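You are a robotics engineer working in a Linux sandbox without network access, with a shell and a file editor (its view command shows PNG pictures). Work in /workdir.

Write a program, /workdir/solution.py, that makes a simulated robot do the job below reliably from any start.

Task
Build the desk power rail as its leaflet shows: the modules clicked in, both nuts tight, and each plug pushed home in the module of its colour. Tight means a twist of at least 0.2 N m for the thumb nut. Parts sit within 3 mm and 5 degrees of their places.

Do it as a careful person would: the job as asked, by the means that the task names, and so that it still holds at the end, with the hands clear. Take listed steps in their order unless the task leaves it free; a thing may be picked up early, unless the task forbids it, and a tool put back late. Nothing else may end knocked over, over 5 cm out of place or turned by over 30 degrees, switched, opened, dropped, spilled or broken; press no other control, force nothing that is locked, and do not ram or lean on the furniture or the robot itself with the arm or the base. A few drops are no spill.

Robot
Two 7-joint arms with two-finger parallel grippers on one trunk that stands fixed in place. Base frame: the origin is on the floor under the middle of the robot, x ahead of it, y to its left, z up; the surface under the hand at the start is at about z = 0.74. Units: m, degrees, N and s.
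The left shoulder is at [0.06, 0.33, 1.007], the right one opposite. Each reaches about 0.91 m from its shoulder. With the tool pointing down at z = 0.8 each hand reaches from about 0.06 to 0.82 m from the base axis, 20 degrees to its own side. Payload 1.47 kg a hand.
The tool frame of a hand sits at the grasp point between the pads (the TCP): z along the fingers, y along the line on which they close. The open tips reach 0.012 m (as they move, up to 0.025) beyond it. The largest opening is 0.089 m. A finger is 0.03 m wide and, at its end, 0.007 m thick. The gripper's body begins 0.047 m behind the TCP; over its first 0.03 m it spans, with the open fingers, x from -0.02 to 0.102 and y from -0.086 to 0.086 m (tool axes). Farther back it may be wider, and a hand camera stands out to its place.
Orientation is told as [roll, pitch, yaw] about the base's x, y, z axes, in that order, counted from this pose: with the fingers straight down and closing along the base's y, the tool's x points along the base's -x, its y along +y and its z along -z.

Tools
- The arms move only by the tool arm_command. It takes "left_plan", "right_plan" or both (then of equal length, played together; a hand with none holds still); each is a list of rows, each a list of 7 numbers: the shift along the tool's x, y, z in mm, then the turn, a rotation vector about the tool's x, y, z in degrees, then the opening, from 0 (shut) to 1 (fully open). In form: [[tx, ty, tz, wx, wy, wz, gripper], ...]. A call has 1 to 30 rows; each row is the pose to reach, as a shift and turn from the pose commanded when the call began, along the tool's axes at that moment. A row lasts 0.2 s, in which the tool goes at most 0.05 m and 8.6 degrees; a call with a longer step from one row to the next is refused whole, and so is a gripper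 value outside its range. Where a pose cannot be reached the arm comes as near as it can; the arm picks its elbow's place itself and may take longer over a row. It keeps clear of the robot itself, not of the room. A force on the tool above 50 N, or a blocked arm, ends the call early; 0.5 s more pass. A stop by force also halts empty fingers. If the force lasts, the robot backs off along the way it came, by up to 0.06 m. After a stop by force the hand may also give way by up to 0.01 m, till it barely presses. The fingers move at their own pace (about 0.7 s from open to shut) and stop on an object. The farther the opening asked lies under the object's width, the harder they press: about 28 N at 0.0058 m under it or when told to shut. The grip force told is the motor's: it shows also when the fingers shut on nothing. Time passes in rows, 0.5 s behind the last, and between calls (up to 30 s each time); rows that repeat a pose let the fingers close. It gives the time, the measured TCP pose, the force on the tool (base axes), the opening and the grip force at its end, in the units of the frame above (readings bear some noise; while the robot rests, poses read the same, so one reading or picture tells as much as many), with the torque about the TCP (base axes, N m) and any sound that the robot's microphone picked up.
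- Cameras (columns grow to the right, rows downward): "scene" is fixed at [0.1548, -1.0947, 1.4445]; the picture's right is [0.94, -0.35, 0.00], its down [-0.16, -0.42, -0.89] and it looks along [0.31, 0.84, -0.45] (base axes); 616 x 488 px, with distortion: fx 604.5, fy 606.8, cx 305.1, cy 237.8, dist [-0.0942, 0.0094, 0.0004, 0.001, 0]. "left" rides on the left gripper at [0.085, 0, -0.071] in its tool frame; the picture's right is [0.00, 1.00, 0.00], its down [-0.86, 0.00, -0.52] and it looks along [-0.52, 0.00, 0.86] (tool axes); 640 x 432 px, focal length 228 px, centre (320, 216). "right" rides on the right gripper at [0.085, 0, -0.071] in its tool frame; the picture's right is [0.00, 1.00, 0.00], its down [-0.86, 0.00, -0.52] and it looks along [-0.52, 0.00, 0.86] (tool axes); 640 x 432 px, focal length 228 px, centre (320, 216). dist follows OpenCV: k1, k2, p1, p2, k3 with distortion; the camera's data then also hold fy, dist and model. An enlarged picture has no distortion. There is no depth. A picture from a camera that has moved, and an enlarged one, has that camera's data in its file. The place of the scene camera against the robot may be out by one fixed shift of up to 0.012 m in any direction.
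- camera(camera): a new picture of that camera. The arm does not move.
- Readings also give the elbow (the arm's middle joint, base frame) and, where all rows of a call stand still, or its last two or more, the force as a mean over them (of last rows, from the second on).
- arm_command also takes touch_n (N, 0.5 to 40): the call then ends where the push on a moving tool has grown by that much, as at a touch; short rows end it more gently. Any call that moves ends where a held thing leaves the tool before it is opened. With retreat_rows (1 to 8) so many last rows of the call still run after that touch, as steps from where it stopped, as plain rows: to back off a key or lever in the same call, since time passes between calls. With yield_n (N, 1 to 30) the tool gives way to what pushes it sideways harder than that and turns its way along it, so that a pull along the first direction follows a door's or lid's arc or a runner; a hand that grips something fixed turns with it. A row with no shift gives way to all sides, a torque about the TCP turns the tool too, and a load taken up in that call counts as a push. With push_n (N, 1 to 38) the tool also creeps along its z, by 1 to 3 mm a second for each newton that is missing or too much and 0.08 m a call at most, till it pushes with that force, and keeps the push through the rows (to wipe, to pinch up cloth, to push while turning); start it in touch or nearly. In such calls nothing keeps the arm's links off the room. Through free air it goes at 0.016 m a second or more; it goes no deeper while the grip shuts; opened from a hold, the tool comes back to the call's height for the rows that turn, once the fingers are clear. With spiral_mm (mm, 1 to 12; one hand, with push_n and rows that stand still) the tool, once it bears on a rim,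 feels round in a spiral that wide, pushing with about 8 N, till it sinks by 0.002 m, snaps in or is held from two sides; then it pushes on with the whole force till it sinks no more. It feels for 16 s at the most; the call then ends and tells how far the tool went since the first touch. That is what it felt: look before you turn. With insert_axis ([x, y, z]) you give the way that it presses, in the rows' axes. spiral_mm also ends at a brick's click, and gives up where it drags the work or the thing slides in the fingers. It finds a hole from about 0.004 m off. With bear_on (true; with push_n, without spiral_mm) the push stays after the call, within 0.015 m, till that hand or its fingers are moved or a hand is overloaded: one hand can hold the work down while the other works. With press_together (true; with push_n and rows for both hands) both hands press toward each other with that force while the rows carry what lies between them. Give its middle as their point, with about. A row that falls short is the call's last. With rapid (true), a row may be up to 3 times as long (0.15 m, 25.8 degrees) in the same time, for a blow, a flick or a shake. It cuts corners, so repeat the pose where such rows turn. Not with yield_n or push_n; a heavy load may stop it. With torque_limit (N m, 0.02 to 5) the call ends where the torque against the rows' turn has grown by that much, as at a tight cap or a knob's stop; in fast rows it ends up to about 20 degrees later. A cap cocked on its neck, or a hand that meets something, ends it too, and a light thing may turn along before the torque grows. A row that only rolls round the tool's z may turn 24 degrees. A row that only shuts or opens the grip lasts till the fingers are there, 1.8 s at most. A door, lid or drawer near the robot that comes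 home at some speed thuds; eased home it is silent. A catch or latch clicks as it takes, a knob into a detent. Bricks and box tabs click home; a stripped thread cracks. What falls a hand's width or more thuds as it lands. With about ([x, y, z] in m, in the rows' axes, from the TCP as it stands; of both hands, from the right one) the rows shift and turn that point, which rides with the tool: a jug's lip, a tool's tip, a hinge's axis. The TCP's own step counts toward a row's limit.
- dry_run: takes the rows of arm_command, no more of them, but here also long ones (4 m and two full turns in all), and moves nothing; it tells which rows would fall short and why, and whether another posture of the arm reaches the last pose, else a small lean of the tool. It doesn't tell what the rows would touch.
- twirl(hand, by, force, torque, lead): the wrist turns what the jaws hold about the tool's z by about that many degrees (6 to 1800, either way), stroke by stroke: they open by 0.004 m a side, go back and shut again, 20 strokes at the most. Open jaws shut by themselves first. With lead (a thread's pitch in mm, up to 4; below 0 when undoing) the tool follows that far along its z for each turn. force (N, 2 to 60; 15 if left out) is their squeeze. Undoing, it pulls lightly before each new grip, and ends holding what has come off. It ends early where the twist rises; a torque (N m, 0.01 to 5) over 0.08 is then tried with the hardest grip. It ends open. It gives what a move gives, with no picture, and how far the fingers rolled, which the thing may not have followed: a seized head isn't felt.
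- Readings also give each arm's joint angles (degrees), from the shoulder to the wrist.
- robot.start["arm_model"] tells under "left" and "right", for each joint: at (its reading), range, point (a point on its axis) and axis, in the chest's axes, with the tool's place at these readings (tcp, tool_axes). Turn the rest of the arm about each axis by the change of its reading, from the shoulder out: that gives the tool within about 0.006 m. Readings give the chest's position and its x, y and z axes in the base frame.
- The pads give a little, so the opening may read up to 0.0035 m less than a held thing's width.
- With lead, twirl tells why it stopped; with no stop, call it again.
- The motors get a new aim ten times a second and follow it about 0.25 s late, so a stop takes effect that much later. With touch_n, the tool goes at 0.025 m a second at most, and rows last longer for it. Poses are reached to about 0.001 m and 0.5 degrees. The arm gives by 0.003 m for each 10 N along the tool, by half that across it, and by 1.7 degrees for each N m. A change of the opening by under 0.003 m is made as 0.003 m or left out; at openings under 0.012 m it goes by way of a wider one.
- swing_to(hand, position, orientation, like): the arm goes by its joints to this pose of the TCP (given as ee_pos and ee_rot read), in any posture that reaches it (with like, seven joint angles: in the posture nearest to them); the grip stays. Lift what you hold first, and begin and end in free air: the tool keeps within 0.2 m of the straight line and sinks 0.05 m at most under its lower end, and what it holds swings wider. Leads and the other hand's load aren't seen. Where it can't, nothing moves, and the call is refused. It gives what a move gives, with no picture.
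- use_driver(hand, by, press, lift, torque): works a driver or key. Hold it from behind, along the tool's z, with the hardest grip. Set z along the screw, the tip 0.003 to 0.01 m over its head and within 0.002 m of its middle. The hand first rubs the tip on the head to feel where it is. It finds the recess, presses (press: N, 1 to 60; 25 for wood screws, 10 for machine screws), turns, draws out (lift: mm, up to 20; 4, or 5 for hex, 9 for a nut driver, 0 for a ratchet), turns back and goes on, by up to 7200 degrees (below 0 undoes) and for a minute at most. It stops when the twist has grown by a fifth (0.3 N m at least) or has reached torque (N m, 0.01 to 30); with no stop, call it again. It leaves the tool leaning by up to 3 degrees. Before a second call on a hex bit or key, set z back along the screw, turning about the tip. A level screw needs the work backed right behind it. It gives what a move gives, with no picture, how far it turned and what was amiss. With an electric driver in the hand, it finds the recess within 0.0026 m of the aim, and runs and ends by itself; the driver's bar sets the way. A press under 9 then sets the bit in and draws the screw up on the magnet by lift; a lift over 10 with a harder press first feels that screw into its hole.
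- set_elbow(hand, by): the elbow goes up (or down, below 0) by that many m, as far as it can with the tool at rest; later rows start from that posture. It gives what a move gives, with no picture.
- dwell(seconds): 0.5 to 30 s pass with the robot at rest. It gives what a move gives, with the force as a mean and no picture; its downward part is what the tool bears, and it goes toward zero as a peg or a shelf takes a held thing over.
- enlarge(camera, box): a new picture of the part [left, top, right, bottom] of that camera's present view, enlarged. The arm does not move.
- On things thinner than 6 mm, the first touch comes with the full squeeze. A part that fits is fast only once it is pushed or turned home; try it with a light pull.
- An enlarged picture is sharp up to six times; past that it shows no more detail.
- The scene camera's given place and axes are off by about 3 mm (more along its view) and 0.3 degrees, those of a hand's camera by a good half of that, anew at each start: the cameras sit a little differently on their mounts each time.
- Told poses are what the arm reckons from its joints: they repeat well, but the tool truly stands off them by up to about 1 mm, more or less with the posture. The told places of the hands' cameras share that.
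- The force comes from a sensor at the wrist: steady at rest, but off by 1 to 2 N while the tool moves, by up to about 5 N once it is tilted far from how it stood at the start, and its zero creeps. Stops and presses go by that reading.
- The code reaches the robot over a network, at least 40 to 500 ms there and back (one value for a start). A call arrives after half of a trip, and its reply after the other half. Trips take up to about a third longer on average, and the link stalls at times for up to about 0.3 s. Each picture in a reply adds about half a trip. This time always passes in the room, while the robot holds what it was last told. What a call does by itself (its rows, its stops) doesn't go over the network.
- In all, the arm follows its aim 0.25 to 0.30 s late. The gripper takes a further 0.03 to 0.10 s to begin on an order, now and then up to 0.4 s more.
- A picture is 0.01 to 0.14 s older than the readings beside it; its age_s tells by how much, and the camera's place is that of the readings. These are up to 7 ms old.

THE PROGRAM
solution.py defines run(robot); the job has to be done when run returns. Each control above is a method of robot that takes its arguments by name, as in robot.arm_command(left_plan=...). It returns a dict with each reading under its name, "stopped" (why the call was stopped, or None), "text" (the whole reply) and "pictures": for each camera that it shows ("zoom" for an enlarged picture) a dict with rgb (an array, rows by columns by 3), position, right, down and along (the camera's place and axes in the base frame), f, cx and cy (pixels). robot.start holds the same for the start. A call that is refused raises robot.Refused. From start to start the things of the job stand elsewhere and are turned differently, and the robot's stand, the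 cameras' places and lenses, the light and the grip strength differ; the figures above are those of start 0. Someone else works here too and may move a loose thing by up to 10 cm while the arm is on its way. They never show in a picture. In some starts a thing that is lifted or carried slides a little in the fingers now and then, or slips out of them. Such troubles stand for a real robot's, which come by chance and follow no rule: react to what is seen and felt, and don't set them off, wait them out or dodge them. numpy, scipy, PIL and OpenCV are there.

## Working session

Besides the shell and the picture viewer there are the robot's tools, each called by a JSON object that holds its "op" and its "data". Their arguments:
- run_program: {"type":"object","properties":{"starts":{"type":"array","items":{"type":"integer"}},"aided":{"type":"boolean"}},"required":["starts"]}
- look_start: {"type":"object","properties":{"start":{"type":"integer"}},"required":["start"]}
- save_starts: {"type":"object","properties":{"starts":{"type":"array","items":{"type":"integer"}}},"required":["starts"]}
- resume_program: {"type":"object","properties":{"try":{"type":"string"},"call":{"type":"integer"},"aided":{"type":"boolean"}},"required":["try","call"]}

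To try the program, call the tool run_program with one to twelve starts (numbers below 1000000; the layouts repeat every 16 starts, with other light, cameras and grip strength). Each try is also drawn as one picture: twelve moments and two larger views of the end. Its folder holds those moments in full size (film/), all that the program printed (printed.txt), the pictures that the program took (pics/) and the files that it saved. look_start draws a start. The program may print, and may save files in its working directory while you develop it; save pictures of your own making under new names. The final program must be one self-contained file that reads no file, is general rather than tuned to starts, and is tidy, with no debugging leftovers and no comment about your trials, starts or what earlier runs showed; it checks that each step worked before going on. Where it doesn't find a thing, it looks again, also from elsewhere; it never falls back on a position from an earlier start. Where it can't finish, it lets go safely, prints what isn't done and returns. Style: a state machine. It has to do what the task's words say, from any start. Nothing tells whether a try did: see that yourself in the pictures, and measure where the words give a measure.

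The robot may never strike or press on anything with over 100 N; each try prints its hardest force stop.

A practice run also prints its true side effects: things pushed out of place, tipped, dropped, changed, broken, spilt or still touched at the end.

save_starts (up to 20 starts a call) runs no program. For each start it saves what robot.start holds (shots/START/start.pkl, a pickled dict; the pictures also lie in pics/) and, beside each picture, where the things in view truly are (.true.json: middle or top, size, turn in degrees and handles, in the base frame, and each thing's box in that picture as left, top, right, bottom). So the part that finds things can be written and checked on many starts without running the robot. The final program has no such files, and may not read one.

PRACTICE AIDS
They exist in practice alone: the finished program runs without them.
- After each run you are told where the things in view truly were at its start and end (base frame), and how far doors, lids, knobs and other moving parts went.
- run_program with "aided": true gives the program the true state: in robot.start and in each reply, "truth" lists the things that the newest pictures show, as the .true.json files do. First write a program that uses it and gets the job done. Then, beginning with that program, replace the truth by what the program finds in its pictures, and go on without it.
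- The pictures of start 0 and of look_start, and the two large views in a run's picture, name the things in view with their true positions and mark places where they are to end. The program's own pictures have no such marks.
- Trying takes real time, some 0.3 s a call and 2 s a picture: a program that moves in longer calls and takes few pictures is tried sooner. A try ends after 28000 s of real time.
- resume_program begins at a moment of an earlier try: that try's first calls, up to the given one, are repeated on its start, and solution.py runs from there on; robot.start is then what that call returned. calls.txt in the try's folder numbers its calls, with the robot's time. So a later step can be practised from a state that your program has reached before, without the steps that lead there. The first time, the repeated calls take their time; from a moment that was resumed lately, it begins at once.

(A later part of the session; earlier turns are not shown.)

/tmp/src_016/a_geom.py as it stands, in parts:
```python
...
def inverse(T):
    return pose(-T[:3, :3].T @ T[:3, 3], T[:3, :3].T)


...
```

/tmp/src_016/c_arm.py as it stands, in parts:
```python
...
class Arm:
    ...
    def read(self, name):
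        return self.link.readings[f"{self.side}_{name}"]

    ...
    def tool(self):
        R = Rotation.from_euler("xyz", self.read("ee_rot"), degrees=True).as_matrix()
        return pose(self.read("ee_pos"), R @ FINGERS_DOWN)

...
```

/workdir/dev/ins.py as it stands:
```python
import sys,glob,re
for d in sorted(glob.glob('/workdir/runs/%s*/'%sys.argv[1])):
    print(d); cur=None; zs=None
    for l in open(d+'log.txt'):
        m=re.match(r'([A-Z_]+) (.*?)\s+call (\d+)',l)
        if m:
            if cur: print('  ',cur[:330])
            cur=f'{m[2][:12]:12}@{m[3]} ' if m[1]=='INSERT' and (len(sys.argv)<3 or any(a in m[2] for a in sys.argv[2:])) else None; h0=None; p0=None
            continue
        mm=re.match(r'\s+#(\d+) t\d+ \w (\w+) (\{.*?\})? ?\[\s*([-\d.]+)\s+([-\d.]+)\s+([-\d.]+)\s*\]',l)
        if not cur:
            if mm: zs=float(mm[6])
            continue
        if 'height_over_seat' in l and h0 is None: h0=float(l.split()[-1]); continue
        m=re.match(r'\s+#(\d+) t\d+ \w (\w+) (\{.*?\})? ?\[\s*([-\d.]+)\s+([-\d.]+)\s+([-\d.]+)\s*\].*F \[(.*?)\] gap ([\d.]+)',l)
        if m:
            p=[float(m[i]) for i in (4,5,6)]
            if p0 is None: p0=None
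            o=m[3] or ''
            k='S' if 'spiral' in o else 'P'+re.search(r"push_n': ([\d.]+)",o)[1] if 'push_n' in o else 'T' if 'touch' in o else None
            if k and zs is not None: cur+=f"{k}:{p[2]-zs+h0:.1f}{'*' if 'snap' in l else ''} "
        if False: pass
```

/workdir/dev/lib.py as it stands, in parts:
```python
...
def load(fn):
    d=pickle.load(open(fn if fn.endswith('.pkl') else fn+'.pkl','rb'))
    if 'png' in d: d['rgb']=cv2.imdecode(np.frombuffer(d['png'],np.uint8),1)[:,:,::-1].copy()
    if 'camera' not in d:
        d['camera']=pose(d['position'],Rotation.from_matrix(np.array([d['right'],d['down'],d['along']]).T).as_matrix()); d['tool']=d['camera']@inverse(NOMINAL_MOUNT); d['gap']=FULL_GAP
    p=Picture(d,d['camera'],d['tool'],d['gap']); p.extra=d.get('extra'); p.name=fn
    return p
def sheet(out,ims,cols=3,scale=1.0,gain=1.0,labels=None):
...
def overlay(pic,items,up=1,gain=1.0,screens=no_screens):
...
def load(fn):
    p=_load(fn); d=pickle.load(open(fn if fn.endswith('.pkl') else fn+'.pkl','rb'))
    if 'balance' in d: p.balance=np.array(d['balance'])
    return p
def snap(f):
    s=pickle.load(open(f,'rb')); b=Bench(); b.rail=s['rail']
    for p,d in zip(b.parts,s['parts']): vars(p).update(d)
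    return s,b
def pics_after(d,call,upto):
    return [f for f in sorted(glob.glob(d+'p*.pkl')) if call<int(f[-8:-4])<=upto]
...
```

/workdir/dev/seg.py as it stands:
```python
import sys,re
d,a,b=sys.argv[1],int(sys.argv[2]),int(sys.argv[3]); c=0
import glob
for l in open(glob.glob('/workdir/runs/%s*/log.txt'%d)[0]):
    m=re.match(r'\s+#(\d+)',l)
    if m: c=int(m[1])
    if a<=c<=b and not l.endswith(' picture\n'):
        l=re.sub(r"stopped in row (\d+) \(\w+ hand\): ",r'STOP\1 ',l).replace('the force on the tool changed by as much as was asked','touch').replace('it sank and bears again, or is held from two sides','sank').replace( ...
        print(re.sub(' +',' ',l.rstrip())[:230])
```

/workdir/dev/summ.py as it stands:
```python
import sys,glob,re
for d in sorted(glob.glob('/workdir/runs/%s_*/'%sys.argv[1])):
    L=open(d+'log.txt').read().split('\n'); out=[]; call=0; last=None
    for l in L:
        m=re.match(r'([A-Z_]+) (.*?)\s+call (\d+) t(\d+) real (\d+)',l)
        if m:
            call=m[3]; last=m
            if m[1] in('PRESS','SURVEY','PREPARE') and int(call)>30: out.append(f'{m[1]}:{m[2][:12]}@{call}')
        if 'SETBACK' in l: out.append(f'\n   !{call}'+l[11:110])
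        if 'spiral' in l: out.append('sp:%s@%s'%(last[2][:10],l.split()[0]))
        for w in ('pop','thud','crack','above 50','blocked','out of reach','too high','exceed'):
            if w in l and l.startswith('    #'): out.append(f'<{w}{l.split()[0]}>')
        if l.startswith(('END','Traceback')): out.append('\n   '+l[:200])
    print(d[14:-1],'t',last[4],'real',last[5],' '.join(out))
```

{"op": "run_program", "data": {"starts": [48,49,50,53,57,60,61], "aided": true}}

```text
start 48: the program ran to its end; ended at 2487 s after 1049 calls; force stops 0; side effects: none; picture: runs/020_start48/film.png
truly, at the start (base frame, m): end block middle [0.526, -0.182, 0.769], turned 132.0 degrees; end block middle [0.743, -0.161, 0.769], turned 17.0 degrees; rail fascia middle [0.625, 0.065, 0.763], turned -90.0 degrees; switch module middle [0.688, 0.444, 0.774], turned 78.0 degrees; white socket module middle [0.605, 0.445, 0.772], turned 3.0 degrees; white socket module middle [0.705, 0.105, 0.772], turned -58.0 degrees; red socket module middle [0.462, 0.286, 0.772], turned -161.0 degrees; blank module middle [0.693, -0.339, 0.763], turned -90.0 degrees; usb module middle [0.43, -0.219, 0.759], turned -172.0 degrees; phone module middle [0.596, -0.378, 0.751], turned -3.0 degrees; network module middle [0.746, -0.322, 0.769], turned -105.0 degrees; audio module middle [0.592, -0.247, 0.769], turned 88.0 degrees; video module middle [0.522, -0.285, 0.769], turned 66.0 degrees; thumb nut middle [0.681, -0.211, 0.765], turned 28.0 degrees; thumb nut middle [0.755, -0.257, 0.765], turned 51.0 degrees; red charger middle [0.71, 0.365, 0.787], turned -90.0 degrees
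truly, at the end (base frame, m): end block middle [0.529, -0.116, 0.774], turned -90.0 degrees; rail fascia middle [0.529, 0.066, 0.782], turned -90.0 degrees; switch module middle [0.53, 0.202, 0.779], turned -90.0 degrees; white socket module middle [0.53, 0.156, 0.777], turned -90.0 degrees; white socket module middle [0.53, 0.11, 0.777], turned 90.0 degrees; red socket module middle [0.53, 0.065, 0.777], turned -90.0 degrees; blank module middle [0.53, 0.031, 0.777], turned 90.0 degrees; usb module middle [0.529, 0.007, 0.777], turned -90.0 degrees; phone module middle [0.529, -0.016, 0.777], turned -90.0 degrees; network module middle [0.529, -0.039, 0.777], turned -90.0 degrees; audio module middle [0.529, -0.062, 0.777], turned -90.0 degrees; video module middle [0.529, -0.085, 0.777], turned -90.0 degrees; thumb nut middle [0.53, 0.246, 0.795], turned 145.0 degrees; thumb nut middle [0.529, -0.116, 0.795], turned 82.0 degrees; red charger middle [0.529, 0.065, 0.8], turned -90.0 degrees; orange usb stick middle [0.53, 0.008, 0.81], turned -91.0 degrees
The power rail is built.

start 49: the program ran to its end; ended at 2313 s after 900 calls; force stops 0; side effects: none; picture: runs/020_start49/film.png
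truly, at the start (base frame, m): end block middle [0.75, -0.197, 0.769], turned -22.0 degrees; end block middle [0.731, -0.086, 0.769], turned 47.0 degrees; rail fascia middle [0.625, -0.085, 0.763], turned -90.0 degrees; switch module middle [0.597, 0.241, 0.774], turned 164.0 degrees; white socket module middle [0.671, 0.301, 0.772], turned 81.0 degrees; white socket module middle [0.458, 0.118, 0.772], turned 167.0 degrees; red socket module middle [0.696, -0.011, 0.772], turned -45.0 degrees; blank module middle [0.458, -0.411, 0.769], turned 171.0 degrees; usb module middle [0.747, -0.513, 0.754], turned -113.0 degrees; phone module middle [0.417, -0.358, 0.754], turned -150.0 degrees; network module middle [0.51, -0.34, 0.772], turned -90.0 degrees; audio module middle [0.509, -0.452, 0.769], turned 179.0 degrees; video module middle [0.733, -0.345, 0.769], turned -57.0 degrees; thumb nut middle [0.65, -0.389, 0.765], turned -40.0 degrees; thumb nut middle [0.664, -0.468, 0.765], turned 21.0 degrees; red charger middle [0.71, 0.215, 0.787], turned -90.0 degrees
truly, at the end (base frame, m): end block middle [0.53, -0.266, 0.774], turned 90.0 degrees; end block middle [0.531, 0.096, 0.774], turned -90.0 degrees; rail fascia middle [0.531, -0.085, 0.782], turned -90.0 degrees; switch module middle [0.531, 0.052, 0.779], turned -90.0 degrees; white socket module middle [0.531, 0.006, 0.777], turned -90.0 degrees; white socket module middle [0.53, -0.039, 0.777], turned -91.0 degrees; red socket module middle [0.53, -0.085, 0.777], turned -90.0 degrees; blank module middle [0.53, -0.12, 0.777], turned -90.0 degrees; usb module middle [0.53, -0.143, 0.777], turned -90.0 degrees; phone module middle [0.53, -0.166, 0.777], turned -90.0 degrees; network module middle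 [0.53, -0.189, 0.777], turned -90.0 degrees; audio module middle [0.53, -0.212, 0.777], turned -90.0 degrees; video module middle [0.53, -0.234, 0.777], turned -90.0 degrees; thumb nut middle [0.531, 0.096, 0.795], turned 67.0 degrees; thumb nut middle [0.53, -0.266, 0.795], turned 121.0 degrees; red charger middle [0.531, -0.085, 0.8], turned -90.0 degrees
The power rail is built.

start 50: the program ran to its end; ended at 2466 s after 1088 calls; force stops 0; side effects: none; picture: runs/020_start50/film.png
truly, at the start (base frame, m): end block middle [0.743, 0.013, 0.769], turned -54.0 degrees; end block middle [0.733, -0.198, 0.769], turned -120.0 degrees; rail fascia middle [0.625, 0.015, 0.763], turned -90.0 degrees; switch module middle [0.486, 0.293, 0.774], turned -159.0 degrees; white socket module middle [0.522, 0.401, 0.772], turned 127.0 degrees; white socket module middle [0.606, 0.275, 0.772], turned 104.0 degrees; red socket module middle [0.437, 0.07, 0.764], turned 7.0 degrees; blank module middle [0.46, -0.391, 0.751], turned 77.0 degrees; usb module middle [0.6, -0.372, 0.769], turned -68.0 degrees; phone module middle [0.649, -0.242, 0.769], turned 174.0 degrees; network module middle [0.518, -0.437, 0.751], turned 21.0 degrees; audio module middle [0.681, 0.06, 0.769], turned 172.0 degrees; video module middle [0.554, -0.317, 0.769], turned -114.0 degrees; thumb nut middle [0.415, -0.273, 0.747], turned -44.0 degrees; thumb nut middle [0.735, -0.368, 0.765], turned 76.0 degrees; red charger middle [0.71, 0.315, 0.787], turned -90.0 degrees
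truly, at the end (base frame, m): end block middle [0.529, -0.166, 0.774], turned 90.0 degrees; rail fascia middle [0.529, 0.015, 0.782], turned -90.0 degrees; switch module middle [0.529, 0.152, 0.779], turned -90.0 degrees; white socket module middle [0.529, 0.106, 0.777], turned -90.0 degrees; white socket module middle [0.529, 0.06, 0.777], turned -90.0 degrees; red socket module middle [0.529, 0.014, 0.777], turned -90.0 degrees; blank module middle [0.529, -0.02, 0.777], turned 90.0 degrees; usb module middle [0.529, -0.043, 0.777], turned -90.0 degrees; phone module middle [0.529, -0.066, 0.777], turned -90.0 degrees; network module middle [0.529, -0.089, 0.777], turned -90.0 degrees; audio module middle [0.529, -0.112, 0.777], turned -90.0 degrees; video module middle [0.529, -0.135, 0.777], turned -90.0 degrees; thumb nut middle [0.529, 0.196, 0.795], turned -108.0 degrees; thumb nut middle [0.529, -0.166, 0.795], turned -179.0 degrees; orange usb stick middle [0.529, -0.043, 0.8], turned -90.0 degrees; blue network tester middle [0.529, -0.089, 0.8], turned -90.0 degrees
The power rail is built.

start 53: the program ran to its end; ended at 1532 s after 744 calls; force stops 0; side effects: none; picture: runs/020_start53/film.png
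truly, at the start (base frame, m): end block middle [0.725, -0.024, 0.769], turned -3.0 degrees; end block middle [0.699, 0.086, 0.769], turned 159.0 degrees; rail fascia middle [0.625, 0.115, 0.763], turned -90.0 degrees; switch module middle [0.491, 0.378, 0.774], turned 31.0 degrees; white socket module middle [0.609, 0.385, 0.772], turned -7.0 degrees; white socket module middle [0.487, 0.535, 0.763], turned -99.0 degrees; red socket module middle [0.695, 0.473, 0.772], turned -137.0 degrees; blank module middle [0.51, -0.195, 0.772], turned -90.0 degrees; usb module middle [0.701, -0.292, 0.761], turned -90.0 degrees; phone module middle [0.584, -0.228, 0.769], turned -146.0 degrees; network module middle [0.432, -0.17, 0.76], turned -177.0 degrees; audio module middle [0.651, -0.147, 0.769], turned -144.0 degrees; video module middle [0.504, -0.156, 0.769], turned 104.0 degrees; thumb nut middle [0.739, -0.167, 0.765], turned 8.0 degrees; thumb nut middle [0.734, -0.215, 0.765], turned 24.0 degrees; red charger middle [0.71, 0.415, 0.787], turned -90.0 degrees
truly, at the end (base frame, m): end block middle [0.53, -0.066, 0.774], turned 90.0 degrees; end block middle [0.531, 0.296, 0.774], turned 90.0 degrees; rail fascia middle [0.587, 0.116, 0.768], turned -90.0 degrees; switch module middle [0.531, 0.253, 0.779], turned -90.0 degrees; white socket module middle [0.531, 0.16, 0.778], turned 90.0 degrees; white socket module middle [0.531, 0.207, 0.777], turned -90.0 degrees; red socket module middle [0.531, 0.115, 0.777], turned -90.0 degrees; blank module middle [0.531, 0.081, 0.777], turned -90.0 degrees; usb module middle [0.531, 0.058, 0.777], turned -90.0 degrees; phone module middle [0.531, 0.034, 0.778], turned -90.0 degrees; network module middle [0.531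, 0.012, 0.777], turned -90.0 degrees; audio module middle [0.531, -0.012, 0.778], turned -90.0 degrees; video module middle [0.531, -0.035, 0.778], turned -90.0 degrees; thumb nut middle [0.739, -0.167, 0.765], turned 8.0 degrees; thumb nut middle [0.734, -0.215, 0.765], turned 24.0 degrees; red charger middle [0.71, 0.415, 0.787], turned -90.0 degrees
Not done (could not choose a grasp and where the part goes: there is no room to grasp the fascia): fascia, first thumb nut, second thumb nut, red charger, usb stick, network tester, video stick.

start 57: the program ran to its end; ended at 2129 s after 885 calls; force stops 0; side effects: none; picture: runs/020_start57/film.png
truly, at the start (base frame, m): end block middle [0.703, -0.028, 0.769], turned -152.0 degrees; end block middle [0.699, -0.176, 0.769], turned -118.0 degrees; rail fascia middle [0.625, -0.035, 0.763], turned -90.0 degrees; switch module middle [0.6, 0.23, 0.774], turned -90.0 degrees; white socket module middle [0.689, 0.331, 0.772], turned 57.0 degrees; white socket module middle [0.431, 0.355, 0.762], turned 79.0 degrees; red socket module middle [0.5, 0.275, 0.772], turned 173.0 degrees; blank module middle [0.596, -0.3, 0.769], turned 92.0 degrees; usb module middle [0.451, -0.435, 0.763], turned -103.0 degrees; phone module middle [0.53, -0.325, 0.769], turned -50.0 degrees; network module middle [0.68, -0.399, 0.769], turned -122.0 degrees; audio module middle [0.428, -0.365, 0.754], turned -178.0 degrees; video module middle [0.655, -0.336, 0.769], turned 30.0 degrees; thumb nut middle [0.755, -0.293, 0.765], turned 114.0 degrees; thumb nut middle [0.737, -0.36, 0.765], turned 81.0 degrees; red charger middle [0.71, 0.265, 0.787], turned -90.0 degrees
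truly, at the end (base frame, m): end block middle [0.53, 0.145, 0.774], turned 90.0 degrees; end block middle [0.53, -0.216, 0.774], turned 90.0 degrees; rail fascia middle [0.529, -0.036, 0.782], turned -90.0 degrees; switch module middle [0.53, 0.103, 0.779], turned 90.0 degrees; white socket module middle [0.53, 0.01, 0.777], turned 90.0 degrees; white socket module middle [0.53, 0.056, 0.777], turned 90.0 degrees; red socket module middle [0.53, -0.036, 0.777], turned -90.0 degrees; blank module middle [0.53, -0.07, 0.777], turned -90.0 degrees; usb module middle [0.53, -0.093, 0.777], turned -90.0 degrees; phone module middle [0.53, -0.116, 0.777], turned -90.0 degrees; network module middle [0.53, -0.139, 0.777], turned -90.0 degrees; audio module middle [0.529, -0.162, 0.777], turned -90.0 degrees; video module middle [0.529, -0.185, 0.777], turned -90.0 degrees; thumb nut middle [0.53, 0.146, 0.795], turned -121.0 degrees; thumb nut middle [0.529, -0.216, 0.795], turned -157.0 degrees; red charger middle [0.53, -0.035, 0.8], turned -90.0 degrees
The power rail is built.

start 60: the program ran to its end; ended at 2751 s after 1065 calls; force stops 0; side effects: none; picture: runs/020_start60/film.png
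truly, at the start (base frame, m): end block middle [0.727, -0.116, 0.769], turned 44.0 degrees; end block middle [0.75, 0.006, 0.769], turned -89.0 degrees; rail fascia middle [0.625, 0.015, 0.763], turned -90.0 degrees; switch module middle [0.437, 0.308, 0.767], turned 120.0 degrees; white socket module middle [0.54, 0.275, 0.772], turned 12.0 degrees; white socket module middle [0.578, 0.361, 0.772], turned -107.0 degrees; red socket module middle [0.685, 0.382, 0.772], turned -22.0 degrees; blank module middle [0.474, -0.408, 0.754], turned -106.0 degrees; usb module middle [0.767, -0.32, 0.769], turned -2.0 degrees; phone module middle [0.639, -0.371, 0.769], turned -91.0 degrees; network module middle [0.475, -0.244, 0.769], turned -168.0 degrees; audio module middle [0.652, -0.245, 0.769], turned 17.0 degrees; video module middle [0.563, -0.344, 0.769], turned -139.0 degrees; thumb nut middle [0.589, -0.25, 0.765], turned -100.0 degrees; thumb nut middle [0.769, -0.385, 0.752], turned -12.0 degrees; red charger middle [0.71, 0.315, 0.787], turned -90.0 degrees
truly, at the end (base frame, m): end block middle [0.529, -0.167, 0.774], turned 90.0 degrees; end block middle [0.529, 0.196, 0.774], turned 90.0 degrees; rail fascia middle [0.528, 0.014, 0.782], turned -90.0 degrees; switch module middle [0.529, 0.152, 0.779], turned -90.0 degrees; white socket module middle [0.529, 0.06, 0.777], turned -90.0 degrees; white socket module middle [0.529, 0.106, 0.777], turned 90.0 degrees; red socket module middle [0.529, 0.014, 0.777], turned -90.0 degrees; blank module middle [0.529, -0.021, 0.777], turned -90.0 degrees; usb module middle [0.529, -0.044, 0.777], turned -90.0 degrees; phone module middle [0.529, -0.067, 0.777], turned -90.0 degrees; network module middle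 [0.529, -0.09, 0.777], turned -90.0 degrees; audio module middle [0.529, -0.112, 0.777], turned -90.0 degrees; video module middle [0.529, -0.136, 0.777], turned -90.0 degrees; thumb nut middle [0.529, 0.196, 0.795], turned -27.0 degrees; thumb nut middle [0.529, -0.166, 0.795], turned -126.0 degrees; red charger middle [0.529, 0.014, 0.8], turned -90.0 degrees
Not done (the usb stick could not be brought to its place): usb stick, network tester, video stick.

start 61: the program ran to its end; ended at 1445 s after 688 calls; force stops 0; side effects: none; picture: runs/020_start61/film.png
truly, at the start (base frame, m): end block middle [0.712, -0.03, 0.769], turned -153.0 degrees; end block middle [0.732, -0.109, 0.769], turned -8.0 degrees; rail fascia middle [0.625, -0.035, 0.763], turned -90.0 degrees; switch module middle [0.433, 0.272, 0.765], turned 170.0 degrees; white socket module middle [0.735, 0.348, 0.772], turned 76.0 degrees; white socket module middle [0.578, 0.205, 0.772], turned -87.0 degrees; red socket module middle [0.456, 0.145, 0.772], turned -9.0 degrees; blank module middle [0.757, -0.37, 0.769], turned -16.0 degrees; usb module middle [0.738, -0.444, 0.761], turned -86.0 degrees; phone module middle [0.586, -0.408, 0.769], turned -69.0 degrees; network module middle [0.461, -0.315, 0.769], turned 160.0 degrees; audio module middle [0.64, -0.32, 0.769], turned 125.0 degrees; video module middle [0.51, -0.447, 0.751], turned 93.0 degrees; thumb nut middle [0.662, -0.418, 0.765], turned -66.0 degrees; thumb nut middle [0.757, -0.195, 0.765], turned -11.0 degrees; red charger middle [0.71, 0.265, 0.787], turned -90.0 degrees
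truly, at the end (base frame, m): end block middle [0.531, 0.146, 0.774], turned 90.0 degrees; end block middle [0.529, -0.215, 0.774], turned 90.0 degrees; rail fascia middle [0.551, -0.034, 0.788], turned -90.0 degrees; switch module middle [0.531, 0.103, 0.779], turned 90.0 degrees; white socket module middle [0.531, 0.057, 0.777], turned -90.0 degrees; white socket module middle [0.53, 0.011, 0.777], turned 90.0 degrees; red socket module middle [0.53, -0.035, 0.778], turned -90.0 degrees; blank module middle [0.53, -0.069, 0.777], turned -90.0 degrees; usb module middle [0.53, -0.092, 0.777], turned -90.0 degrees; phone module middle [0.53, -0.115, 0.778], turned -90.0 degrees; network module middle [0.53, -0.139, 0.778], turned -90.0 degrees; audio module middle [0.53, -0.162, 0.778], turned -90.0 degrees; video module middle [0.53, -0.184, 0.777], turned -90.0 degrees; thumb nut middle [0.662, -0.418, 0.765], turned -66.0 degrees; thumb nut middle [0.757, -0.195, 0.765], turned -11.0 degrees; red charger middle [0.71, 0.265, 0.787], turned -90.0 degrees
Not done (could not choose a grasp and where the part goes: there is no room to grasp the fascia): fascia, first thumb nut, second thumb nut, red charger, usb stick, network tester, video stick.
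```

```bash
cd /workdir; python3 dev/summ.py 020 | cut -c1-200 | uniq -c | cut -c6-; grep -n "usb stick" runs/020_start48/log.txt | grep -E "INSERT|VERIFY|PRESS" | cut -c1-70
```

```text
 1 020_start48 t 2481 real 2993 
 1    !98 PICK second white socket module the second white socket module has moved 
 1    !101 LOCATE second white socket module the second white socket module is not where it was seen SURVEY:second white@107 
 1    !357 SET_DOWN network module the part slipped from the fingers SURVEY:network modu@359 PRESS:network modu@456 PRESS:video module@569 
 1    !646 ALIGN fascia INJECTED DROP SURVEY:fascia@658 
 1    !854 ALIGN usb stick INJECTED DROP SURVEY:usb stick@865 PRESS:usb stick@917 PRESS:usb stick@934 <thud#995> 
 1    !987 ALIGN video stick INJECTED DROP SURVEY:video stick@998 
 1    END could not line the part up over its seat: injected []
 1 020_start49 t 2307 real 2776 
 1    !501 ALIGN fascia INJECTED DROP SURVEY:fascia@512 
 1    !660 ALIGN red charger INJECTED DROP SURVEY:red charger@671 
 1    !728 ALIGN usb stick INJECTED DROP PRESS:usb stick@744 
 1    !756 PICK usb stick the fingers missed the usb stick SURVEY:usb stick@763 
 1    END could not take the part: the fingers missed the usb stick []
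 1 020_start50 t 2461 real 2870 PRESS:video module@493 
 1    !754 ALIGN usb stick INJECTED DROP SURVEY:usb stick@765 
 1    !820 ALIGN network tester INJECTED DROP SURVEY:network test@836 
 1    END could not line the part up over its seat: injected []
 1 020_start53 t 1528 real 1578 <thud#229> 
 1    !226 SET_DOWN usb module the part slipped from the fingers SURVEY:usb module@230 
 1    !397 ALIGN network module the part slipped from the fingers SURVEY:network modu@399 
 1    !614 ALIGN fascia INJECTED DROP SURVEY:fascia@626 
 1    !654 PLAN fascia there is no room to grasp the fascia 
 1    !665 PLAN fascia there is no room to grasp the fascia 
 1    !676 PLAN fascia there is no room to grasp the fascia 
 1    !687 PLAN fascia there is no room to grasp the fascia 
 1    !698 PLAN fascia there is no room to grasp the fascia 
 1    !709 PLAN fascia there is no room to grasp the fascia 
 1    !720 PLAN fascia there is no room to grasp the fascia 
 1    !731 PLAN fascia there is no room to grasp the fascia 
 1    !742 PLAN fascia there is no room to grasp the fascia 
 1    END could not choose a grasp and where the part goes: there is no room to grasp the fascia ['fascia', 'first thumb nut', 'second thumb nut', 'red charger', 'usb stick', 'network tester', 'video sti
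 1 020_start57 t 2124 real 2701 PRESS:first white @93 
 1    !214 PICK usb module the usb module has moved 
 1    !217 LOCATE usb module the usb module is not where it was seen SURVEY:usb module@223 PRESS:network modu@406 
 1    !672 ALIGN red charger INJECTED DROP PRESS:red charger@688 SURVEY:red charger@702 
 1    !725 ALIGN usb stick INJECTED DROP PRESS:usb stick@741 PRESS:usb stick@749 
 1    !761 PICK usb stick the fingers missed the usb stick SURVEY:usb stick@768 
 1    END could not take the part: the fingers missed the usb stick []
 1 020_start60 t 2745 real 3072 
 1    !100 PICK second white socket module the second white socket module has moved 
 1    !103 LOCATE second white socket module the second white socket module is not where it was seen SURVEY:second white@109 PRESS:phone module@383 
 1    !799 ALIGN usb stick INJECTED DROP SURVEY:usb stick@810 
 1    END the usb stick could not be brought to its place ['usb stick', 'network tester', 'video stick']
 1 020_start61 t 1441 real 1512 PRESS:network modu@394 
 1    !559 ALIGN fascia INJECTED DROP SURVEY:fascia@570 
 1    !598 PLAN fascia there is no room to grasp the fascia 
 1    !609 PLAN fascia there is no room to grasp the fascia 
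 1    !620 PLAN fascia there is no room to grasp the fascia 
 1    !631 PLAN fascia there is no room to grasp the fascia 
 1    !642 PLAN fascia there is no room to grasp the fascia 
 1    !653 PLAN fascia there is no room to grasp the fascia 
 1    !664 PLAN fascia there is no room to grasp the fascia 
 1    !675 PLAN fascia there is no room to grasp the fascia 
 1    !686 PLAN fascia there is no room to grasp the fascia 
 1    END could not choose a grasp and where the part goes: there is no room to grasp the fascia ['fascia', 'first thumb nut', 'second thumb nut', 'red charger', 'usb stick', 'network tester', 'video sti
1429:INSERT usb stick  call 902 t2184 real 2607
1443:VERIFY usb stick  call 912 t2206 real 2653
1451:PRESS usb stick  call 917 t2215 real 2661
1464:VERIFY usb stick  call 929 t2239 real 2707
1472:PRESS usb stick  call 934 t2246 real 2713
1485:VERIFY usb stick  call 946 t2270 real 2755
```

```bash
cd /workdir; python3 dev/ins.py 020 stick tester charger | cut -c1-200
```

```text
/workdir/runs/020_start48/
   red charger @835 T:11.0 P8:10.2 P8:8.8 P6:8.8 P15:4.1 P22:3.2 P28:-1.4* P2:-1.6 
   usb stick   @902 T:0.4 P8:0.3 P8:-0.1 P6:-0.0 P15:-0.3 P22:-0.6 P28:-2.3 P2:-1.9 
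   network test@966 T:9.4 P8:6.7 P8:6.2 P6:6.2 P15:3.2 P22:1.0* P2:1.1 
   video stick @1033 T:5.8 P8:5.5 P8:4.9 P6:4.9 P15:4.4 P22:2.6 P28:-1.7* P2:-1.9 
/workdir/runs/020_start49/
   red charger @705 T:11.1 P8:8.2 P8:4.3 P6:4.3 P15:3.8 P22:-0.9* P2:-0.8 
   usb stick   @815 T:7.4 P8:5.7 P8:5.0 P6:5.0 P15:4.5 P22:-0.4* P2:-0.8 
   network test@845 T:6.1 P8:5.3 P8:4.6 P6:4.5 P15:2.3 P22:-0.4* P2:-0.5 
   video stick @877 T:9.1 P8:9.0 P8:8.9 P8:6.9 P8:6.9 P8:6.7 P8:6.6 P8:6.6 P8:6.9 P8:6.6 P6:6.6 P15:6.5 P22:5.1 P28:0.5* P2:0.5 
/workdir/runs/020_start50/
   red charger @736 T:7.5 P8:5.3 P8:4.3 P6:4.3 P15:4.0 P22:-0.7* P2:-0.7 
   usb stick   @800 T:7.4 P8:6.2 P8:6.0 P6:5.9 P15:5.3 P22:0.7* P2:0.7 
   network test@1035 T:13.5 P8:7.7 T:6.5 P8:6.5 P8:5.9 P6:6.0 P15:3.9 P22:1.0* P2:1.4 
   video stick @1071 T:6.9 P8:6.2 P8:5.5 P6:5.5 P15:4.4 P22:0.9 P28:-0.7* P2:-0.8 
/workdir/runs/020_start53/
/workdir/runs/020_start57/
   usb stick   @803 T:11.7 P8:7.0 P8:6.5 P8:4.8 P6:4.7 P15:1.3* P22:0.8 P2:0.9 
   network test@835 T:13.2 P8:9.1 T:5.6 P8:5.6 P8:5.4 P6:5.3 P15:5.2 P22:1.0* P2:1.0 
   video stick @868 T:5.5 P8:5.5 P8:5.0 P6:5.0 P15:4.8 P22:2.6 P28:-2.1* P2:-1.8 
/workdir/runs/020_start60/
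   red charger @779 T:11.5 P8:10.6 P8:9.4 P6:9.4 P15:5.1 P22:4.1 P28:3.5 P33:-1.6* P2:-1.7 
/workdir/runs/020_start61/
```

```bash
cd /workdir; cat > dev/brief.sh <<'E'
python3 /workdir/dev/seg.py $1 $2 $3 | grep -v "^ #" | grep -v "sight_rail\|^CHOOSE\|^PLAN\|^PICK\|^RECOVER\|^ located" | cut -c1-150 | sed -E 's/(video stick|usb stick|network tester|red charger) //; s/ t[0-9]+ real .*//; s/ goal \[([^]]*)\].*/ to [\1]/; s/height_over_seat/h/g; s/shift\(tool\) //g; s/pose_under_hand/puh/; s/ call / /' | awk '/^(LOCATE|VERIFY|SURVEY)/{print ""} {printf "%s |", $0}'; echo
E
sh dev/brief.sh 020_start48 864 905; ls runs/020_start48/p08[89]* runs/020_start48/p090* | sed 's/.*\///' | tr '\n' ' '; sh dev/brief.sh 020_start60 808 930;  sh dev/brief.sh 020_start50 835 1036
```

```text
 !!SETBACK ALIGN INJECTED DROP |
SURVEY 865 | examine 0.55 [706.6 278.1 782.4] tilt 90 | survey [('usb stick',[707,278,782]),('network te',[710,249,787]),('video stic',[709,194,794])] |
LOCATE 884 | examine 0.61 [706.8 267.5 782.1] tilt 90 | move left final w18 lean 60>30 to [528.7 7.1 791.2] | puh 0.56 moved [ 0.2 -0.2 0.1] |ALIGN 896 | held_pose 0.60 [ 0. 0. -0.] r[-0. -0. 0.] | held_pose 0.51 [0.2 0. 0. ] r[-0. 0. 0.] |INSERT 902 | h 21.1 | h 0.5 | h 0.0 |
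p0880.pkl p0882.pkl p0884.pkl p0888.pkl p0890.pkl p0892.pkl p0899.pkl p0901.pkl  !!SETBACK ALIGN INJECTED DROP |
SURVEY 810 | examine 0.45 [577.6 2.4 769.9] tilt 95 | examine 0.19 [516.1 -46.8 804. ] tilt 10 | examine 0.10 [544. -45.2 799.5] tilt 8 | examine 0.00 [553.8 77.9 777.3] tilt 92 | survey [('usb stick',[578,2,770]),('network te',[711,200,786]),('video stic',[711,145,793])] |
LOCATE 828 | examine 0.50 [577.4 2.2 769.4] tilt 101 | move left transfer w9 lean 11>0 to [375.1 -36.3 748.3] | puh 0.72 moved [-0.8 0.5 -0.1] |SET_DOWN 839 | held_pose 0.75 [ 0. -0.1 0. ] r[-0. -0. 0.] |
LOCATE 844 | examine 0.56 [384.3 -36.4 748.3] tilt 90 | move right transfer w9 lean 0>0 to [375.1 -36.3 748.3] | puh 0.64 moved [ 0.1 -0. -0. ] |SET_DOWN 855 | held_pose 0.81 [-0.1 -0.1 -0.1] r[-0. -0. 0.] |
LOCATE 860 | examine 0.58 [384.2 -36.8 748.7] tilt 90 | move right transfer w9 lean 0>0 to [375.1 -36.3 748.3] | puh 0.63 moved [0.4 0. 0. ] |SET_DOWN 871 | held_pose 0.78 [ 0.1 -0. 0.1] r[-0. -0. 0.] |
LOCATE 876 | examine 0.56 [380.7 -36.3 748.4] tilt 90 | move right transfer w9 lean 0>0 to [375.1 -36.3 748.3] | puh 0.59 moved [ 0.1 -0. 0. ] |SET_DOWN 887 | held_pose 0.56 [ 0.1 -0. 0.1] r[-0. -0. 0.] |
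LOCATE 892 | examine 0.60 [383.9 -35.9 748.7] tilt 90 | move right transfer w9 lean 0>0 to [375.1 -36.3 748.3] | puh 0.67 moved [ 0.3 -0.1 0. ] |SET_DOWN 903 | held_pose 0.69 [ 0.1 -0. 0.1] r[-0. -0. 0.] |
LOCATE 908 | examine 0.57 [383.7 -36.2 748.2] tilt 90 | move right transfer w9 lean 0>0 to [375.1 -36.3 748.3] | puh 0.62 moved [ 0.1 -0.1 0. ] |SET_DOWN 919 | held_pose 0.83 [-0.1 -0.1 -0.1] r[-0. -0. 0.] |
LOCATE 924 | examine 0.58 [384. -36.7 748.6] tilt 90 | move right transfer w9 lean 0>0 to [375.1 -36.3 748.3] |
 offset_from_seat None |
SURVEY 836 | examine 0.57 [605.1 -96.8 764. ] tilt 90 | examine 0.23 [543.5 -90.8 802. ] tilt 169 | examine 0.24 [541.8 -90.8 800. ] tilt 164 | examine 0.36 [542.6 -93.6 792.8] tilt 8 | survey [('network te',[605,-97,764]),('video stic',[709,146,793])] |
LOCATE 854 | examine 0.55 [605.4 -96.3 764.5] tilt 90 | move right transfer w15 lean 0>0 to [390.8 -81. 746.1] | puh 0.62 moved [0.5 0.4 0.1] |SET_DOWN 865 | held_pose 0.77 [-0.3 0. -0.5] r[ 0. -0. 0.] |
LOCATE 870 | examine 0.59 [382.9 -85.6 746.2] tilt 90 | move right transfer w15 lean 0>0 to [390.8 -81. 746.1] | puh 0.61 moved [0.1 0.2 0.1] |SET_DOWN 881 | held_pose 0.84 [-0.1 0. -0.2] r[0. 0. 0.] |
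LOCATE 886 | examine 0.58 [383.5 -84.9 746.3] tilt 90 | move right transfer w15 lean 0>0 to [390.8 -81. 746.1] | puh 0.54 moved [-0.2 -0. 0.1] |SET_DOWN 906 | held_pose 0.62 [ 0.2 -0. -0.1] r[ 0. -0. -0.] |
LOCATE 911 | examine 0.57 [383.6 -85.4 746.1] tilt 90 | move right transfer w15 lean 0>0 to [390.8 -81. 746.1] | puh 0.52 moved [0.3 0.9 0. ] |SET_DOWN 922 | held_pose 0.62 [-0.3 -0. -0.5] r[ 0. -0. -0.] |
LOCATE 927 | examine 0.58 [383.2 -84.9 746.5] tilt 90 | move right transfer w15 lean 0>0 to [390.8 -81. 746.1] | puh 0.55 moved [-0.2 -0. 0.1] |SET_DOWN 947 | held_pose 0.59 [ 0.2 0. -0.1] r[ 0. -0. -0.] |
LOCATE 952 | examine 0.56 [383.5 -84.8 746.3] tilt 90 | move right transfer w15 lean 0>0 to [390.8 -81. 746.1] | puh 0.56 moved [0. 0.3 0. ] |SET_DOWN 963 | held_pose 0.68 [-0.1 -0. -0.4] r[ 0. -0. -0.] |
LOCATE 968 | examine 0.58 [383.6 -85.2 746.2] tilt 90 | move right transfer w15 lean 0>0 to [390.8 -81. 746.1] | puh 0.56 moved [0.1 0.1 0. ] |SET_DOWN 988 | held_pose 0.72 [-0. -0. -0.3] r[ 0. -0. -0.] |
LOCATE 993 | examine 0.57 [383.6 -85. 746.5] tilt 90 | move right transfer w15 lean 0>0 to [390.8 -81. 746.1] | puh 0.54 moved [-0.1 0.3 0.1] |SET_DOWN 1004 | held_pose 0.62 [ 0.2 -0. -0.1] r[ 0. -0. -0.] |
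LOCATE 1009 | examine 0.55 [383.5 -85.6 746.6] tilt 90 | move left final w15 lean 40>50 to [528.4 -88.9 790.5] | puh 0.78 moved [1. 0.6 0.2] |ALIGN 1030 | held_pose 0.75 [ 1.1 0. -1. ] r[ 0. -0.3 -0. ] | held_pose 1.13 [ 0. 0. -0.] r[ 0. -0. -0.] |INSERT 1035 | h 21.3 | h 13.5 |
```

```bash
cd /workdir; python3 - <<'E'
exec(open('/workdir/dev/lib.py').read())
d='/workdir/runs/020_start48/'
s,b=snap(d+'s0890_PLAN.pkl'); p=b.parts[s['part']]
ims=[]
for n in (888,890,892):
    q=load(d+'p%04d'%n); ims+=[q.rgb]
s,b=snap(d+'s0902_INSERT.pkl'); hold=s['move'][2]
q=load(d+'p0890'); ims+=[overlay(q,[(p.shape,p.pose)])]
q=load(d+'p0899'); ims+=[overlay(q,[(p.shape,q.tool@inverse(hold))])]
q=load(sorted(pics_after(d,912,917))[0]); ims+=[q.rgb]
sheet('show',ims,3,0.7,1.2)
E
```

```text
(no output)
```

View /workdir/view/show.png

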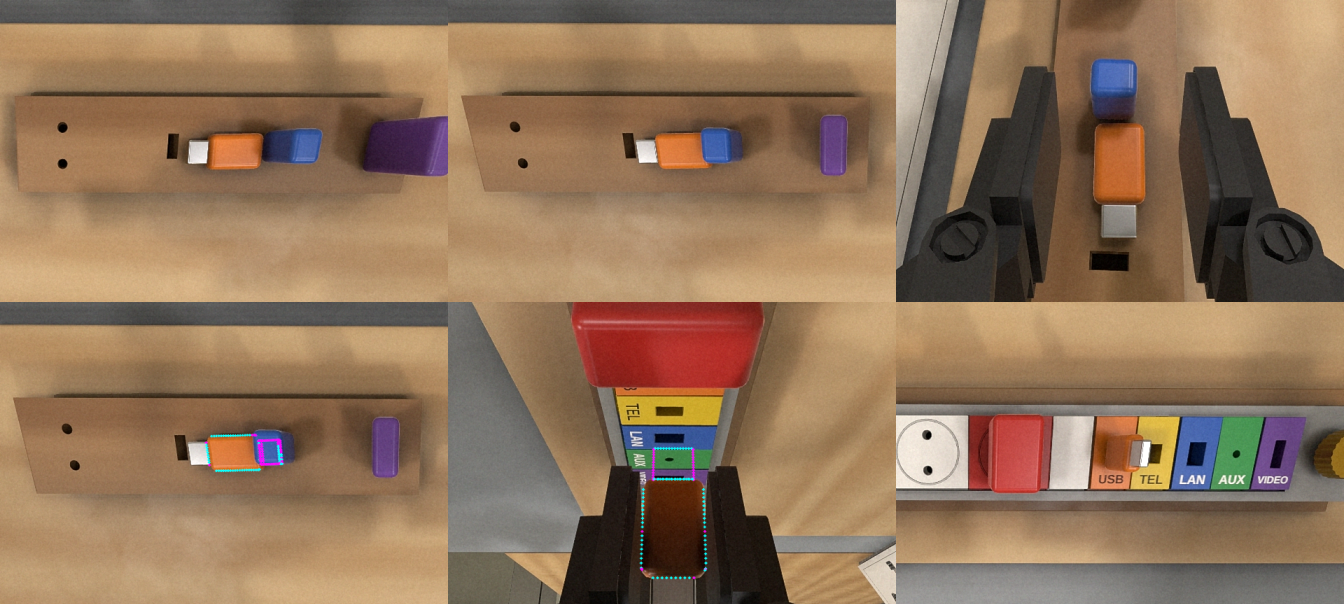

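```bash
cd /workdir; sh dev/brief.sh 020_start49 738 790;  sh dev/brief.sh 020_start57 682 790; python3 dev/t32.py 020 press | grep -A1 "stick\|charger" | cut -c1-210; python3 - <<'E'
exec(open('/workdir/dev/lib.py').read())
ims=[]
for d,c in (('020_start49',744),('020_start57',688),('020_start57',741)):
    d='/workdir/runs/'+d+'/'
    s,b=snap(d+'s%04d_PRESS.pkl'%c); p=b.parts[s['part']]
    ims+=[overlay(load(f),[(p.shape,p.pose)]) for f in pics_after(d,c-5,c)[-2:]]
sheet('show',[i[90:340,140:500] for i in ims[::2]+ims[1::2]],3,1.0,1.2)
E
```

```text
 !!SETBACK ALIGN INJECTED DROP |
VERIFY 739 | offset_from_seat [ 1.4 -0.1 5.9] r[-0. -2.8 -0.1] |PRESS 744 |
VERIFY 747 | offset_from_seat [-0.8 -0.3 11.2] r[-0. 0.7 -0.1] |
LOCATE 752 | examine 0.25 [ 520. -138.5 795.4] tilt 167 | move right transfer w18 lean 2>60 to [382.7 108. 751.8] | puh 0.34 moved [-1.3 -1.4 -0. ] | !!SETBACK PICK the fingers missed the usb stick |
SURVEY 763 | examine 0.60 [ 607.2 -158.1 763. ] tilt 90 | examine 0.55 [ 549.9 -145.3 810.2] tilt 0 | examine 0.57 [ 549.9 -145. 810.2] tilt 0 | examine 0.00 [ 521.4 -135.4 777.2] tilt 0 | survey [('usb stick',[607,-158,763]),('network te',[710,100,787]),('video stic',[710,45,794])] |
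LOCATE 783 | examine 0.53 [ 606.5 -158.3 762.9] tilt 90 | move right transfer w18 lean 0>0 to [ 385.7 -126.1 744.9] | puh 0.68 moved [-0.6 -0.4 -0.1] |
 !!SETBACK ALIGN INJECTED DROP |
VERIFY 683 | offset_from_seat [ 1.1 -0.7 -0.1] r[ 0.7 -4. -0.2] |PRESS 688 |
VERIFY 697 | offset_from_seat [-0.1 0.5 -0.2] r[ 0.8 -0.3 -0.2] |
SURVEY 702 | survey [('usb stick',[709,205,787]),('network te',[709,149,787]),('video stic',[709,95,795])] |
LOCATE 721 | move left final w9 lean 0>0 to [530.7 -91.6 791.6] | puh 0.63 moved [ 0.7 -0.2 -0.1] | !!SETBACK ALIGN INJECTED DROP |
VERIFY 736 | offset_from_seat [ 0. -1.5 2.5] r[ 0.3 3. -0. ] |PRESS 741 |
VERIFY 744 | offset_from_seat [ 0. -1.2 2.4] r[ 0.5 3. -0.1] |PRESS 749 |
VERIFY 752 | offset_from_seat [-0. -1.2 2.4] r[ 0.4 3.1 -0.1] |
LOCATE 757 | examine 0.26 [528.2 -91.7 800.1] tilt 11 | move right final w18 lean 11>0 to [530.4 -91.5 791.6] | puh 0.29 moved [ 0.2 -1.3 0. ] | !!SETBACK PICK the fingers missed the usb stick |
SURVEY 768 | examine 0.63 [ 443.8 -106.2 753.3] tilt 56 | examine 0.39 [544.2 -98.8 801.2] tilt 5 | examine 0.46 [543.2 -85.4 806.3] tilt 8 | examine 0.38 [542.7 -98.8 800.8] tilt 9 | survey [('usb stick',[444,-106,753]),('network te',[709,149,787]),('video stic',[709,95,795])] |
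LOCATE 787 |
start48 PRESS usb stick 917 ['offset_from_seat [ 0.   0.9 -0.7] r[ 0.2  0.2 -0.1]'] ['offset_from_seat [-0.1  0.9 -1. ] r[ 0.2  0.1 -0.1]']
     -(529.4 7.4 856.4) 4(529.4 6.9 853.1) 6(529.3 7.6 852.9) 6(529.4 7.2 852.9) 15(529.2 7.3 852.7) 22(529.1 7.1 852.6) 28(529. 7.2 852.5) 33(529. 7.3 852.4) 38(528.8 7.2 852.4) 38(528.6 7.6 852.5) 2(529.4 7.6
start48 PRESS usb stick 934 ['offset_from_seat [-0.1  0.9 -1. ] r[ 0.2  0.1 -0.1]'] ['offset_from_seat [-0.   0.7 -0.8] r[ 0.2 -0.1 -0.2]']
     -(528.7 6.9 856.8) 4(529.3 6.6 853.4) 6(528.8 6.8 853.) 6(529. 7.1 853.) 15(528.9 6.7 852.8) 22(528.8 6.7 852.7) 28(528.6 6.9 852.6) 33(528.5 6.9 852.5) 38(528.3 7.4 852.5) 38(528.3 7.5 852.5) 2(528.8 7.1 
start49 PRESS usb stick 744 ['offset_from_seat [ 1.4 -0.1  5.9] r[-0.  -2.8 -0.1]'] ['offset_from_seat [-0.8 -0.3 11.2] r[-0.   0.7 -0.1]']
     -(530.7 -143.6 863.4) 4(530.7 -143.3 843.8) -(530. -143.3 889.2)
--
start57 PRESS red charger 688 ['offset_from_seat [ 1.1 -0.7 -0.1] r[ 0.7 -4.  -0.2]'] ['offset_from_seat [-0.1  0.5 -0.2] r[ 0.8 -0.3 -0.2]']
     -(529.5 -33.4 864.2) 4(529.6 -32.4 862.9) 6(529. -32.9 862.2) 6(529. -32.9 862.1) 15(528.4 -34.9 857.1) 22(528.1 -37. 854.4) 28(527.7 -38.4 850.4)* 2(528.4 -38.3 850.7) -(527.7 -38.7 893.2)
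start57 PRESS usb stick 741 ['offset_from_seat [ 0.  -1.5  2.5] r[ 0.3  3.  -0. ]'] ['offset_from_seat [ 0.  -1.2  2.4] r[ 0.5  3.  -0.1]']
     -(529.2 -93. 860.5) 4(529.3 -93.1 841.3) -(528.9 -92.9 886.3)
start57 PRESS usb stick 749 ['offset_from_seat [ 0.  -1.2  2.4] r[ 0.5  3.  -0.1]'] ['offset_from_seat [-0.  -1.2  2.4] r[ 0.4  3.1 -0.1]']
     -(529.1 -93.2 860.2) 4(529.4 -92.9 841.) -(529.1 -93.2 886.7)
```

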